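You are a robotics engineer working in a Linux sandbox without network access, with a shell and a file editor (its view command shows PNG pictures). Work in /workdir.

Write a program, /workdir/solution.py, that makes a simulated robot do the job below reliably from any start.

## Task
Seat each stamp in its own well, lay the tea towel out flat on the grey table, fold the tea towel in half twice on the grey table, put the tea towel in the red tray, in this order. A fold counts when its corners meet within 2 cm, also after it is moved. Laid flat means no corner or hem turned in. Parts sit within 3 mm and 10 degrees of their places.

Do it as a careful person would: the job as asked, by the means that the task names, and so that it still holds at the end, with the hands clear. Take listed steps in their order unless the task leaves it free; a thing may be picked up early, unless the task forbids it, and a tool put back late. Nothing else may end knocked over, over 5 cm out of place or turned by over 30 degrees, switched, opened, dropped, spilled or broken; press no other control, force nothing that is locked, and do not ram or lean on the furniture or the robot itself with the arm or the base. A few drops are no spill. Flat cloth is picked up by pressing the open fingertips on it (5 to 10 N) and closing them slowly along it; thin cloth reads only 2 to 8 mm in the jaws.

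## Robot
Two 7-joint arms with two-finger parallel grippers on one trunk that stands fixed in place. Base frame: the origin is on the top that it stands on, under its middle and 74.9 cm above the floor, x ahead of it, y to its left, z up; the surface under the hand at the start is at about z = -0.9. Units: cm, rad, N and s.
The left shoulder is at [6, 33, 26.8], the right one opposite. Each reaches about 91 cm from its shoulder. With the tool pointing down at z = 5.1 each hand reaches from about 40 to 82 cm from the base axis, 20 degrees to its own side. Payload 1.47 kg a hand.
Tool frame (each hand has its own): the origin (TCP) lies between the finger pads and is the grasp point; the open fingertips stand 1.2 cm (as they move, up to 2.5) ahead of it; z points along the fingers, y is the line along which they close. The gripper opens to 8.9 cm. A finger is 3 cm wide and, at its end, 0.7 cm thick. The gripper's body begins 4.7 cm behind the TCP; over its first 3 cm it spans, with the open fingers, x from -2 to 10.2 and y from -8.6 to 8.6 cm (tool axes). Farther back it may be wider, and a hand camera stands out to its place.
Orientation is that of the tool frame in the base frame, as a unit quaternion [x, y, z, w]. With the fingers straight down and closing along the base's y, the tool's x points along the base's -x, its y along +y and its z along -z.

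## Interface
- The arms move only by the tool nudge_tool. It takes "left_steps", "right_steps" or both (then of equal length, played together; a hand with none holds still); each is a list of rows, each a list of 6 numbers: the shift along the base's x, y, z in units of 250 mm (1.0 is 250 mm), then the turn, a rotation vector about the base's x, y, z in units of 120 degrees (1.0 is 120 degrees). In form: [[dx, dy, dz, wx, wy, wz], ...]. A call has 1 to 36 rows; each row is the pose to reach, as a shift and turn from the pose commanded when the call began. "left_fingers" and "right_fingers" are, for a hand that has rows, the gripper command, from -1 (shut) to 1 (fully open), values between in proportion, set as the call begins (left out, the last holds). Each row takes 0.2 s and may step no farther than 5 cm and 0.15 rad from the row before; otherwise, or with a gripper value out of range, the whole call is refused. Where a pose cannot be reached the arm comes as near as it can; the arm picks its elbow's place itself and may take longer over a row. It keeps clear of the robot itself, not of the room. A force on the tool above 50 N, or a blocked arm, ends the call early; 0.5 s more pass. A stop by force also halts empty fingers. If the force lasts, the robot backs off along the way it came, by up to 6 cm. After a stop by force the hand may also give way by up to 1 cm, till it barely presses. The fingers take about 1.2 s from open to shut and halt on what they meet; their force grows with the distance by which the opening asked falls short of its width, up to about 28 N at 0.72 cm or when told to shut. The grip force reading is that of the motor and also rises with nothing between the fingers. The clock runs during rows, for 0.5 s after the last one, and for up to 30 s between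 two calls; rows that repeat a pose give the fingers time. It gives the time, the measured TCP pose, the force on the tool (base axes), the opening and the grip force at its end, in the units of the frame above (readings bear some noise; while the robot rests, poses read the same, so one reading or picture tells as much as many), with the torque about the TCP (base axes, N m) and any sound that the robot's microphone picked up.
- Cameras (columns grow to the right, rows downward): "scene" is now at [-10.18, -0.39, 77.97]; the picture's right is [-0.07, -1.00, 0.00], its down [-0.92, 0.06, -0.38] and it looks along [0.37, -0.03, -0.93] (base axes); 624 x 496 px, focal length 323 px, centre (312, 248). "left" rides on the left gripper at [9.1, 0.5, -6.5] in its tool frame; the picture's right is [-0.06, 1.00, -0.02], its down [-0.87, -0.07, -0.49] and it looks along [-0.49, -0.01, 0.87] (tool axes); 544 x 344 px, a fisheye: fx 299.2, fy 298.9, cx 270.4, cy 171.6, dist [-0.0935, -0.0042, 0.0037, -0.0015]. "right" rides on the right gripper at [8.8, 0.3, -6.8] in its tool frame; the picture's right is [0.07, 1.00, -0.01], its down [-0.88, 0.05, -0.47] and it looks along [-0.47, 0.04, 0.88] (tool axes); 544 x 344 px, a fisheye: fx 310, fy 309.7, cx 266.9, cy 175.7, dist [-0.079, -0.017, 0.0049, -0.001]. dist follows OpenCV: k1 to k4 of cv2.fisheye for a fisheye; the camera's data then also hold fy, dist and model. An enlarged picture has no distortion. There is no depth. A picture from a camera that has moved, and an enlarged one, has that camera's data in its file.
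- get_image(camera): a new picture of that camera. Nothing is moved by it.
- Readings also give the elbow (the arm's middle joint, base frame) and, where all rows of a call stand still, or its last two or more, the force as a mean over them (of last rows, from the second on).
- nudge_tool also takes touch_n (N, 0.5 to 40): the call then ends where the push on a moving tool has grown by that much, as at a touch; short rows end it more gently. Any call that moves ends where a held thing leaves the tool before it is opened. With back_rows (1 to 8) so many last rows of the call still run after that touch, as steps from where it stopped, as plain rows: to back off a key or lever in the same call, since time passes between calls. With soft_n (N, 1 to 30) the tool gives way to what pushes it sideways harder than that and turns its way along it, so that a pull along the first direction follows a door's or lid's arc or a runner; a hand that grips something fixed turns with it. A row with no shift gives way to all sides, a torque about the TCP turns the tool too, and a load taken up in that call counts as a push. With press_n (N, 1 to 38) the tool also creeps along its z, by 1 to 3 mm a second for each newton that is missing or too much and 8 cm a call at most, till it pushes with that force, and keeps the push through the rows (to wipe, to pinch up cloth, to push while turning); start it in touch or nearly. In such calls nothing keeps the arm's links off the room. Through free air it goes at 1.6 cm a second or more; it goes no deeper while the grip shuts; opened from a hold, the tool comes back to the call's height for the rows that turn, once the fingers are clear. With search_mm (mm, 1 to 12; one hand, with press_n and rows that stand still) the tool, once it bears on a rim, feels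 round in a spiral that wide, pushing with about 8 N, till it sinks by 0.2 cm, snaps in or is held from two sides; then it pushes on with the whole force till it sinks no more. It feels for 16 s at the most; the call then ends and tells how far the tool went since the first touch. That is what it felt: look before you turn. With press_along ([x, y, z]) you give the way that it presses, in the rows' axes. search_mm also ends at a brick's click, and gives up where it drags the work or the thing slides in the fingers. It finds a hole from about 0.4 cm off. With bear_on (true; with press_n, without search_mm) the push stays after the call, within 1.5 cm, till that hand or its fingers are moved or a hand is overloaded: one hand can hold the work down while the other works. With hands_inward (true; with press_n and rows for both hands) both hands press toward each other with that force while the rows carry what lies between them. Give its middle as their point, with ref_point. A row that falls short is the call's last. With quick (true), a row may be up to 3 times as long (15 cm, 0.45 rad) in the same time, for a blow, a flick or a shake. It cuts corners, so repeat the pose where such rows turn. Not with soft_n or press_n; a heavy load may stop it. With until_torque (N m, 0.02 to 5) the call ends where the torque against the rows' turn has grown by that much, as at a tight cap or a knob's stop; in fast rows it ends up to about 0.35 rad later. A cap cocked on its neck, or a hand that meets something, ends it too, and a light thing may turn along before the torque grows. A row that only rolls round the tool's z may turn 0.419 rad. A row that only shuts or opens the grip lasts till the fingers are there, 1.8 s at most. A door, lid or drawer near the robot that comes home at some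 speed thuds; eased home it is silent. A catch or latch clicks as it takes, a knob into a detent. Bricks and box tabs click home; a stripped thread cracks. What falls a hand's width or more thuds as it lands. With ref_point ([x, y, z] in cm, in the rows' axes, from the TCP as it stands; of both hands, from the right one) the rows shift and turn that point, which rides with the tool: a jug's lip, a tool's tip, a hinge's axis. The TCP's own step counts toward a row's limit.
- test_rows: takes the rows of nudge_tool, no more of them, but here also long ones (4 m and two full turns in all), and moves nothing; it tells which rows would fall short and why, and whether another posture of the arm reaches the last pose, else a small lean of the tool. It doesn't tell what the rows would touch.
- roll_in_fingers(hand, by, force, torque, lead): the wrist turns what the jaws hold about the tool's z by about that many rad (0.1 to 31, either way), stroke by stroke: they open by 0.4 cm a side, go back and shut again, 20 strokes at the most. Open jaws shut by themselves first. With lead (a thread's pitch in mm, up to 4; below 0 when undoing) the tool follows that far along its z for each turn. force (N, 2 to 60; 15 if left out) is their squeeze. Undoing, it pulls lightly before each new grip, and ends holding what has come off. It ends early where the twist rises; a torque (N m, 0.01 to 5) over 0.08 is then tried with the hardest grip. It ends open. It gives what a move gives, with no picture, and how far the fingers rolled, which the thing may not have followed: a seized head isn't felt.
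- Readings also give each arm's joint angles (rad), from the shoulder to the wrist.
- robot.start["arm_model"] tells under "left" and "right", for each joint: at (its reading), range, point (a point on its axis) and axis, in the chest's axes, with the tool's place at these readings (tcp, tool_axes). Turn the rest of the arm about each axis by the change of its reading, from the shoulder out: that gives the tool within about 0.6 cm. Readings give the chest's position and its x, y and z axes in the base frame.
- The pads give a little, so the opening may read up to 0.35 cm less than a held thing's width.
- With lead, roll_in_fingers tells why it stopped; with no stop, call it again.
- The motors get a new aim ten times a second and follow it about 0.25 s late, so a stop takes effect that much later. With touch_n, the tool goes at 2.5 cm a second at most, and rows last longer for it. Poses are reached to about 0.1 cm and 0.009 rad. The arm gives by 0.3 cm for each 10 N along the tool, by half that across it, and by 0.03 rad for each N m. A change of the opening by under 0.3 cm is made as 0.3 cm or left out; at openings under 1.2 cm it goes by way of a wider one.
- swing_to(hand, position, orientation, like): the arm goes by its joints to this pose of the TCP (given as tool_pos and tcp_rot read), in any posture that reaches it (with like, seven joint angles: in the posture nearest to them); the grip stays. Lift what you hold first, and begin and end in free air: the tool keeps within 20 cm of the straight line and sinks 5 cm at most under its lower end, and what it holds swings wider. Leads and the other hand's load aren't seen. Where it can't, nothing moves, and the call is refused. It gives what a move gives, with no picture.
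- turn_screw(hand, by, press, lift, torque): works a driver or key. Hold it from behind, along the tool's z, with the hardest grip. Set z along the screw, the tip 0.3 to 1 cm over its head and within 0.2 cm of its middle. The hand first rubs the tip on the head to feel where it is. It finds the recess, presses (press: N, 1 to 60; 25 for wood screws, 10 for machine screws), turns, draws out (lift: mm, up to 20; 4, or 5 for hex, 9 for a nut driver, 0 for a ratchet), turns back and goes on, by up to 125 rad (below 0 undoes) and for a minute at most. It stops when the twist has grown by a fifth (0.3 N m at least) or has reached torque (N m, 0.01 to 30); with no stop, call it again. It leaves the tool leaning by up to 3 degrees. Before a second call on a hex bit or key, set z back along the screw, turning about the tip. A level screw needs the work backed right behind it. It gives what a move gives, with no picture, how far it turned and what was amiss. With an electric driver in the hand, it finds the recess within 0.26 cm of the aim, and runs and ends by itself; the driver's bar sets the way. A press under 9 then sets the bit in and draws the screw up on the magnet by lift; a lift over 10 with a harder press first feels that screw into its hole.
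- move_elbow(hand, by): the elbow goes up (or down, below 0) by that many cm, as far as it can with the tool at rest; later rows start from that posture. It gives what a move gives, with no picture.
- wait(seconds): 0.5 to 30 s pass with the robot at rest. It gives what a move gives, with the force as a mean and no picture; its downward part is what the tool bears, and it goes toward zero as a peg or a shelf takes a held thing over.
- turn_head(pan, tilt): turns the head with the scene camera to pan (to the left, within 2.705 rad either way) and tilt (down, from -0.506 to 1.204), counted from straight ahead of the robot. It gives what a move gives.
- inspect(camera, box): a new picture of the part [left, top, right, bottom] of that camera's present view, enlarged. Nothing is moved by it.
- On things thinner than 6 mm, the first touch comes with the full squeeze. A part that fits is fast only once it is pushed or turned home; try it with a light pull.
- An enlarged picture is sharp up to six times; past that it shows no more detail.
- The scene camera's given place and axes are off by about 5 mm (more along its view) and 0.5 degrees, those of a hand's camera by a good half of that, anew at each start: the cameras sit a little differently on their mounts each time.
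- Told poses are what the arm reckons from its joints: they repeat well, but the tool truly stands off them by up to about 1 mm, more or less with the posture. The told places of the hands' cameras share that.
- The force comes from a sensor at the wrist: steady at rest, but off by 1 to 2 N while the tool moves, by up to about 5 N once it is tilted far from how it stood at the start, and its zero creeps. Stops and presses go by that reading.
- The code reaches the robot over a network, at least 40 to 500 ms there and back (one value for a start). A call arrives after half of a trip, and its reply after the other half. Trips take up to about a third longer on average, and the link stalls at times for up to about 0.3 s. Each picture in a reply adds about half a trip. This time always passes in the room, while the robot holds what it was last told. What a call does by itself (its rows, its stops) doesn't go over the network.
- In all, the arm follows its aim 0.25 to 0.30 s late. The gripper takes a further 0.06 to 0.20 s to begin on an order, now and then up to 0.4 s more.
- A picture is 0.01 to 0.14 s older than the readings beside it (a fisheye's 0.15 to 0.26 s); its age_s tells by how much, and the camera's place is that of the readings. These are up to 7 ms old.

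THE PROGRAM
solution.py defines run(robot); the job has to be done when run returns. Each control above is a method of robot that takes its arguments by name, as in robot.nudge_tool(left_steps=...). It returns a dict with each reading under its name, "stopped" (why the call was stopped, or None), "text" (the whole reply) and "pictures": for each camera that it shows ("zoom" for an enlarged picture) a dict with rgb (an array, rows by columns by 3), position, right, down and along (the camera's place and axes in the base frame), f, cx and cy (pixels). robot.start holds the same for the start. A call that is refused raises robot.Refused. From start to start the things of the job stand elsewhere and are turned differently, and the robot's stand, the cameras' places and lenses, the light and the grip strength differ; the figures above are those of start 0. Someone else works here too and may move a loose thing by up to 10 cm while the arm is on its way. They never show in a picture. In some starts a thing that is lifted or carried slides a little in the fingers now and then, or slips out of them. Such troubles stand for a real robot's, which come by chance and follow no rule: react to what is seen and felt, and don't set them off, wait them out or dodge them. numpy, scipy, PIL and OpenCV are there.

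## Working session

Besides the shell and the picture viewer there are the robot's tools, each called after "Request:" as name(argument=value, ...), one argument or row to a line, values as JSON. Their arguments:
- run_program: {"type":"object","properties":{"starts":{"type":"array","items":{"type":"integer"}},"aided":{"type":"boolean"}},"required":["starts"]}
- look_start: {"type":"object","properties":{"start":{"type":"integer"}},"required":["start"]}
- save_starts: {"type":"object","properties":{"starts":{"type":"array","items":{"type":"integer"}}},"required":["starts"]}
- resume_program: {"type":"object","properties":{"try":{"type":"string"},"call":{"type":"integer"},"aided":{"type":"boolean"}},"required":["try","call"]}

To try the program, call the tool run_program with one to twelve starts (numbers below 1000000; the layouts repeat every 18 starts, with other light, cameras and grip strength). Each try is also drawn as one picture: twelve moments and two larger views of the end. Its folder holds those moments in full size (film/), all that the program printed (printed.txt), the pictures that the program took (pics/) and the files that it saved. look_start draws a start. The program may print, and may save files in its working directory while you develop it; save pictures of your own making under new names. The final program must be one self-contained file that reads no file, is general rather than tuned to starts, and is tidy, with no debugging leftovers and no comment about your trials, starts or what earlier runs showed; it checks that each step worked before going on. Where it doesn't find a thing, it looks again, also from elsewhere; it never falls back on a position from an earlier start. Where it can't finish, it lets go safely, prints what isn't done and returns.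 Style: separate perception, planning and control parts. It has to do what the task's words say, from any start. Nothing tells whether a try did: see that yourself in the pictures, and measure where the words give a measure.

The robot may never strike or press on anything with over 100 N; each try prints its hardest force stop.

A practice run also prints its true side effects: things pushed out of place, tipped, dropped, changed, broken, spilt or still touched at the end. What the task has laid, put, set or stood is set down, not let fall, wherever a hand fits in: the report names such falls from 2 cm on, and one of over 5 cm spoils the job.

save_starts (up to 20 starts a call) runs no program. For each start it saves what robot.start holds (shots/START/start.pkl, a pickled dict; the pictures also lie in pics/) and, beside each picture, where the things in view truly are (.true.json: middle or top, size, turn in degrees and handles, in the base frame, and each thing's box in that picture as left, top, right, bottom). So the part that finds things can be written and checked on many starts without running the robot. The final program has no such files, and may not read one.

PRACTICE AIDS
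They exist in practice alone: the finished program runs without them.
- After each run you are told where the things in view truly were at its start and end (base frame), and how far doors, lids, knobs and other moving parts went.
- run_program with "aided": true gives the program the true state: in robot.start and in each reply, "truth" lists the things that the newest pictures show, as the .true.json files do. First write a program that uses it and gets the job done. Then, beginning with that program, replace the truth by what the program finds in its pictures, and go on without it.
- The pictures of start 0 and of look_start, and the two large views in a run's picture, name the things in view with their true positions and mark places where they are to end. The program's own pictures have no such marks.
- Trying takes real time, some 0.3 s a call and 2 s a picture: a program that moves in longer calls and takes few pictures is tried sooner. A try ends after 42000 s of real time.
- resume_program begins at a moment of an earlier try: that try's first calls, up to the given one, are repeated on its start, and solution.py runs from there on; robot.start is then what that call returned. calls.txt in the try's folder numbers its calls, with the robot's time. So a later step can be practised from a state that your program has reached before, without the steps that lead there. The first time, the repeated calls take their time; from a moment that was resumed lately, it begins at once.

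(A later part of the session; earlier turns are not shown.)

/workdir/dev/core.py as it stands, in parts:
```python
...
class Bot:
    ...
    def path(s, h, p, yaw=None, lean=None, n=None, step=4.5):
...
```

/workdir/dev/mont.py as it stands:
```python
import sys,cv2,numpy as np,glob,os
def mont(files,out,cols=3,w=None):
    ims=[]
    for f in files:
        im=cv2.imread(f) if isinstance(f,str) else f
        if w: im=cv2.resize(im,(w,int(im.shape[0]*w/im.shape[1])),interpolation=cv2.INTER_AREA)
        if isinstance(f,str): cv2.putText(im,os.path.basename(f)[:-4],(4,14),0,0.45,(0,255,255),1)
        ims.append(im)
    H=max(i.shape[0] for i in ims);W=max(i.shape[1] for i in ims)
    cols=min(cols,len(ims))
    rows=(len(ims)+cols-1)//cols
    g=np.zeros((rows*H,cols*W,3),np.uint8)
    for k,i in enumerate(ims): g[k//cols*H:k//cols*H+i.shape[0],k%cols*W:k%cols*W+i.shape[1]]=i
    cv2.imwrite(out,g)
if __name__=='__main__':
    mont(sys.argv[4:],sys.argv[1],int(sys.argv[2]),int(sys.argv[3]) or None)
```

View /tmp/m/holders.png

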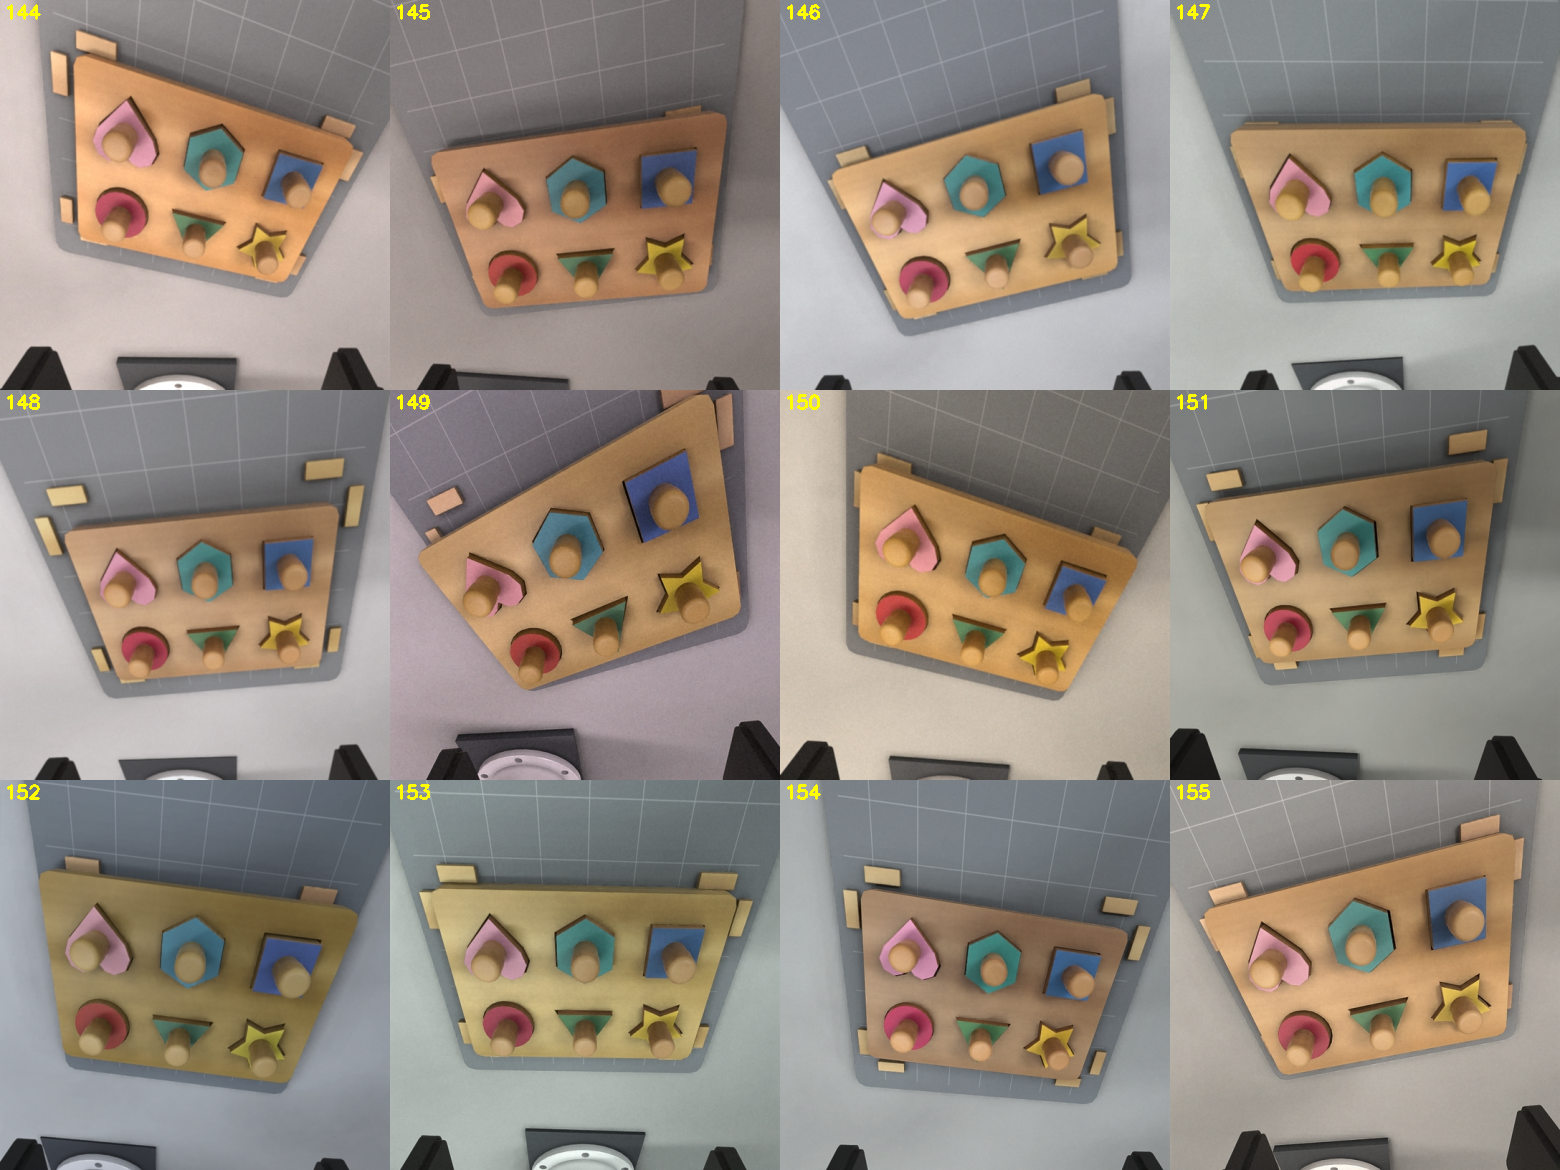

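View /tmp/m/t155.png

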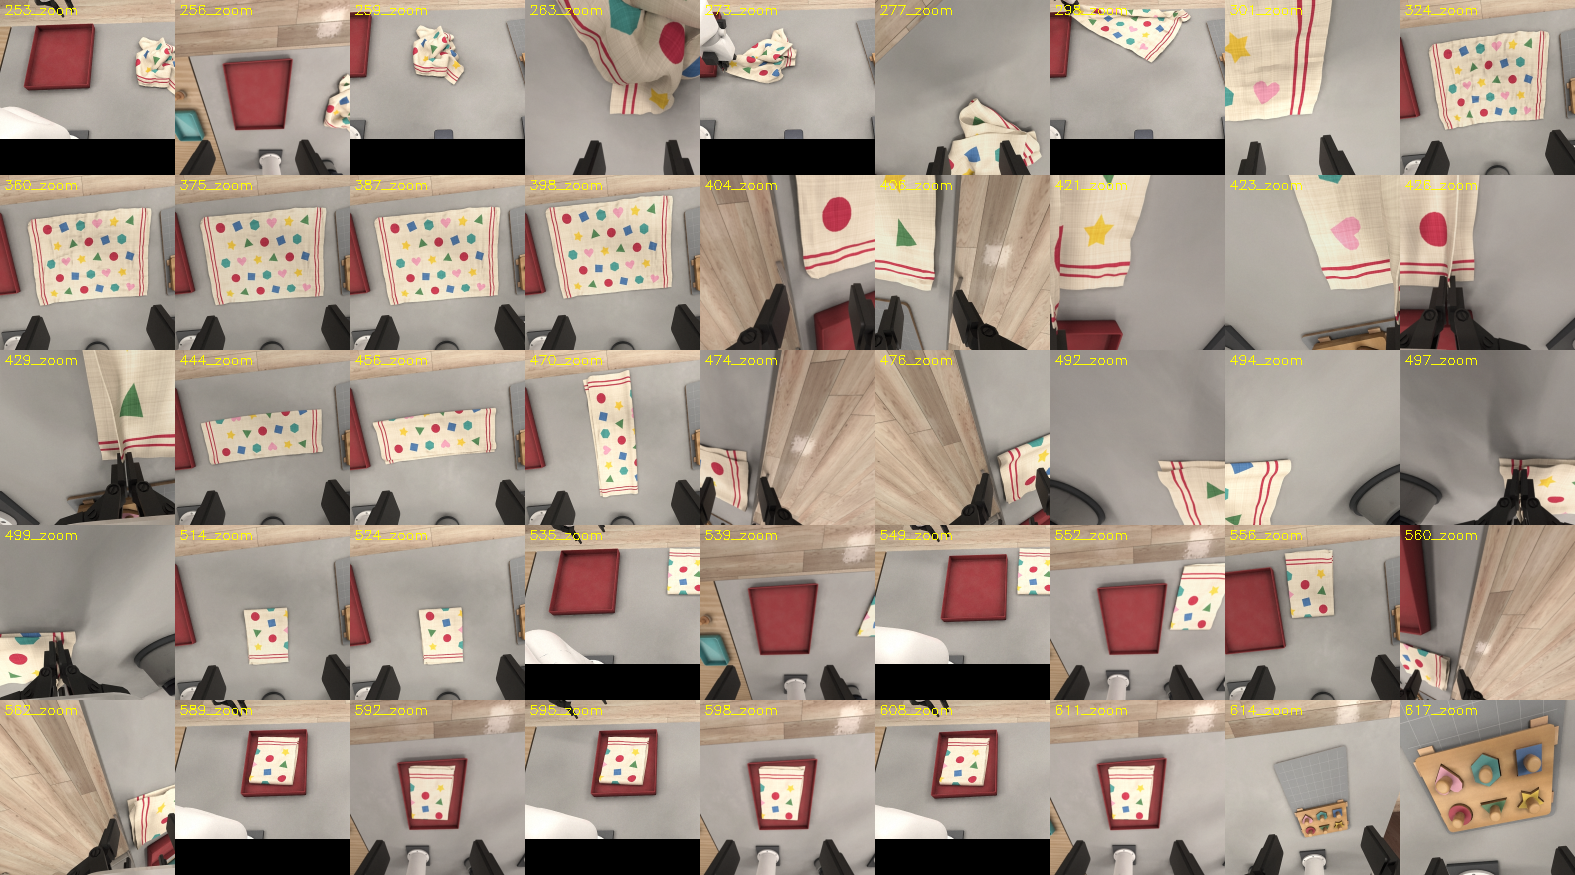

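```bash
cd /workdir && python3 - <<'E'
import sys,glob,os,cv2
sys.path.insert(0,'dev')
from mont import mont
for part,rng in (('a',range(144,150)),('b',range(150,156))):
    rows=[[],[],[],[]]
    for s in rng:
        fs=sorted(glob.glob(f'runs/071_start{s}/pics/*_zoom.png'))
        for r,k in enumerate((-34,-25,-16,-3)):
            im=cv2.resize(cv2.imread(fs[k]),(300,300),interpolation=cv2.INTER_AREA)
            cv2.putText(im,f'{s} {os.path.basename(fs[k])[:3]}',(4,16),0,0.5,(0,0,255),1); rows[r].append(im)
    mont(sum(rows,[]),f'/tmp/m/st_{part}.png',6)
ims=[]
for s,lo,hi in ((144,36,48),(153,12,24)):
    fs=sorted(glob.glob(f'runs/071_start{s}/pics/*_zoom.png'))
    ims+=fs[lo:hi]
mont(ims,'/tmp/m/extra.png',6,250)
E
```

```text
(no output)
```

View /tmp/m/st_a.png

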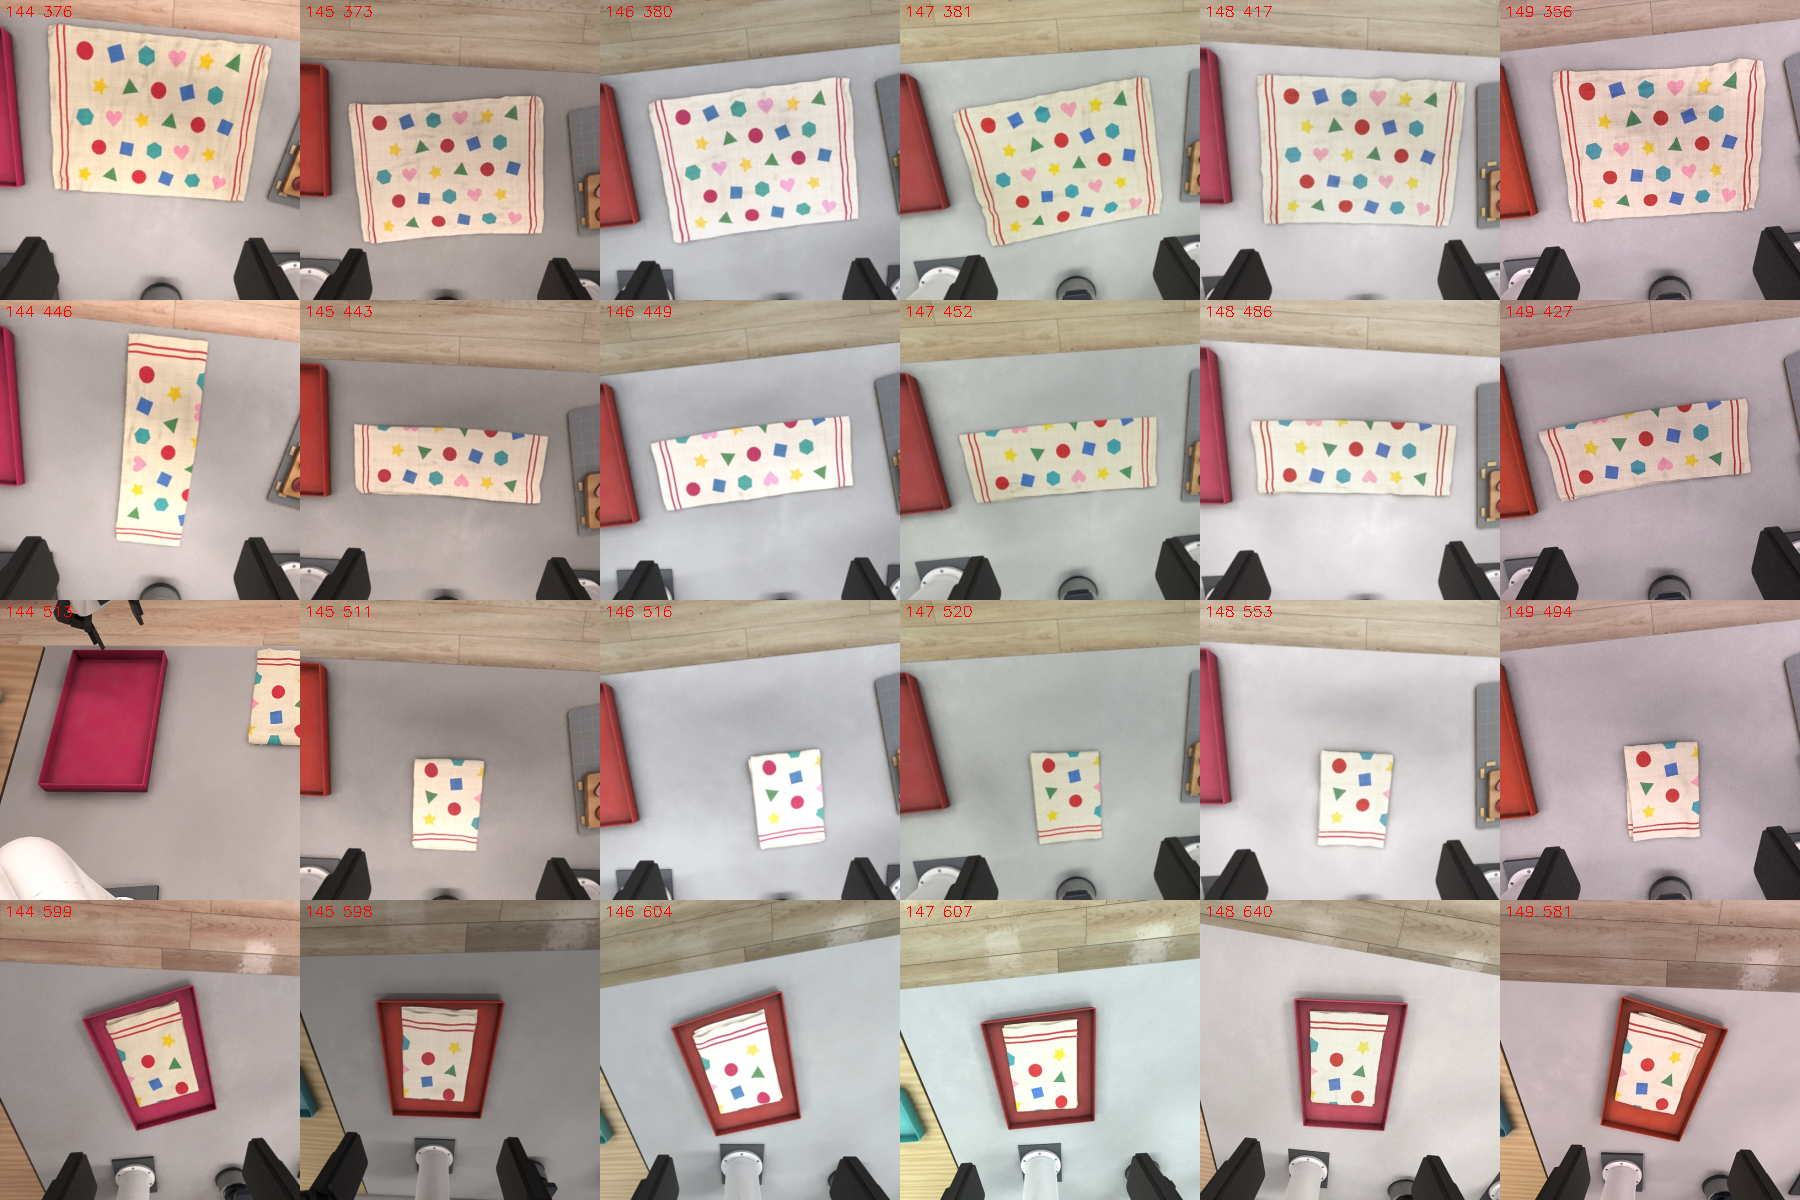

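View /tmp/m/st_b.png

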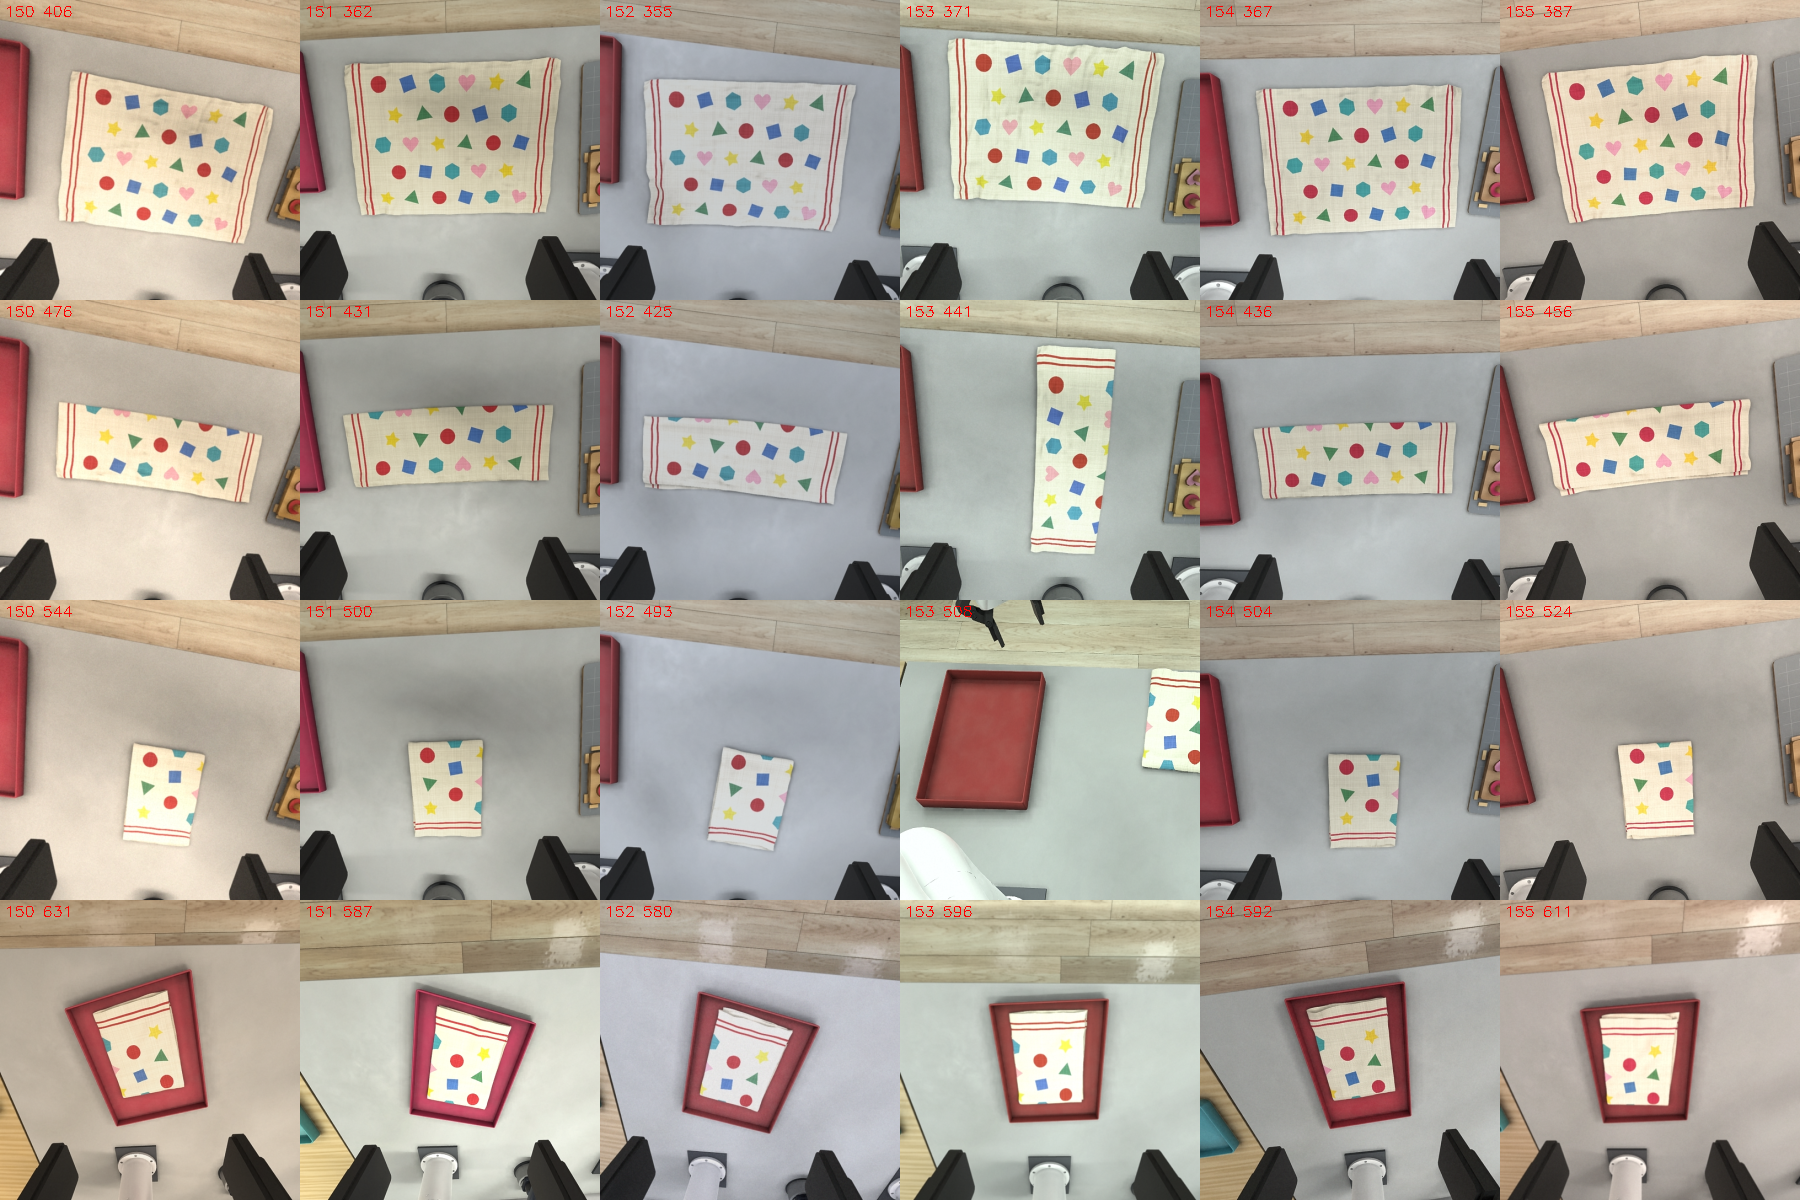

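View /tmp/m/extra.png

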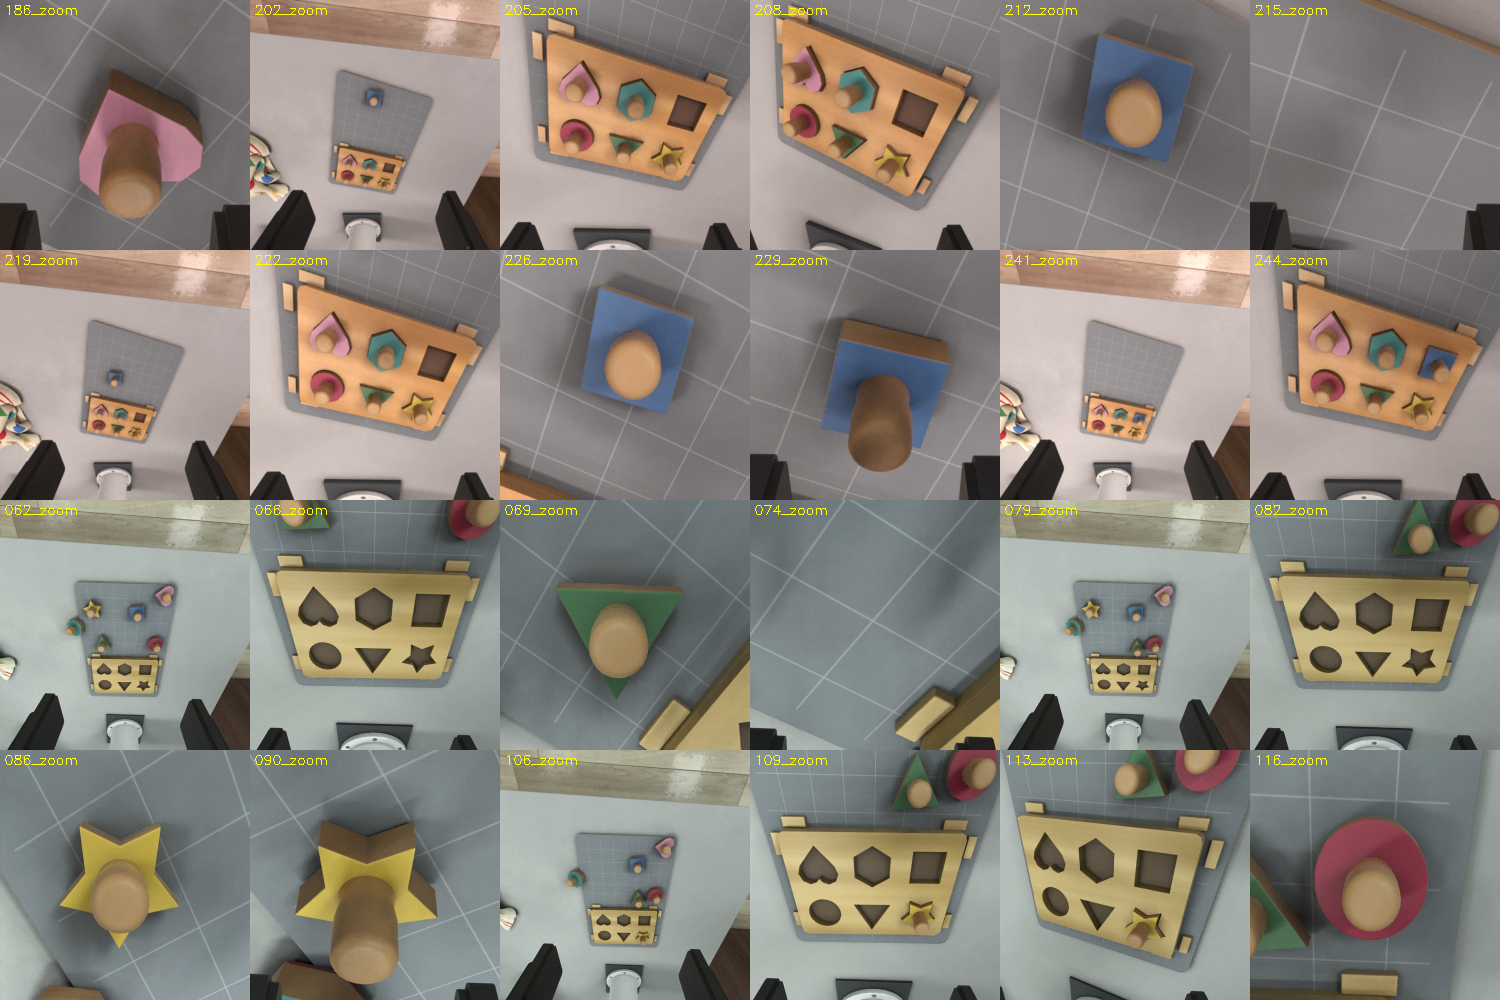

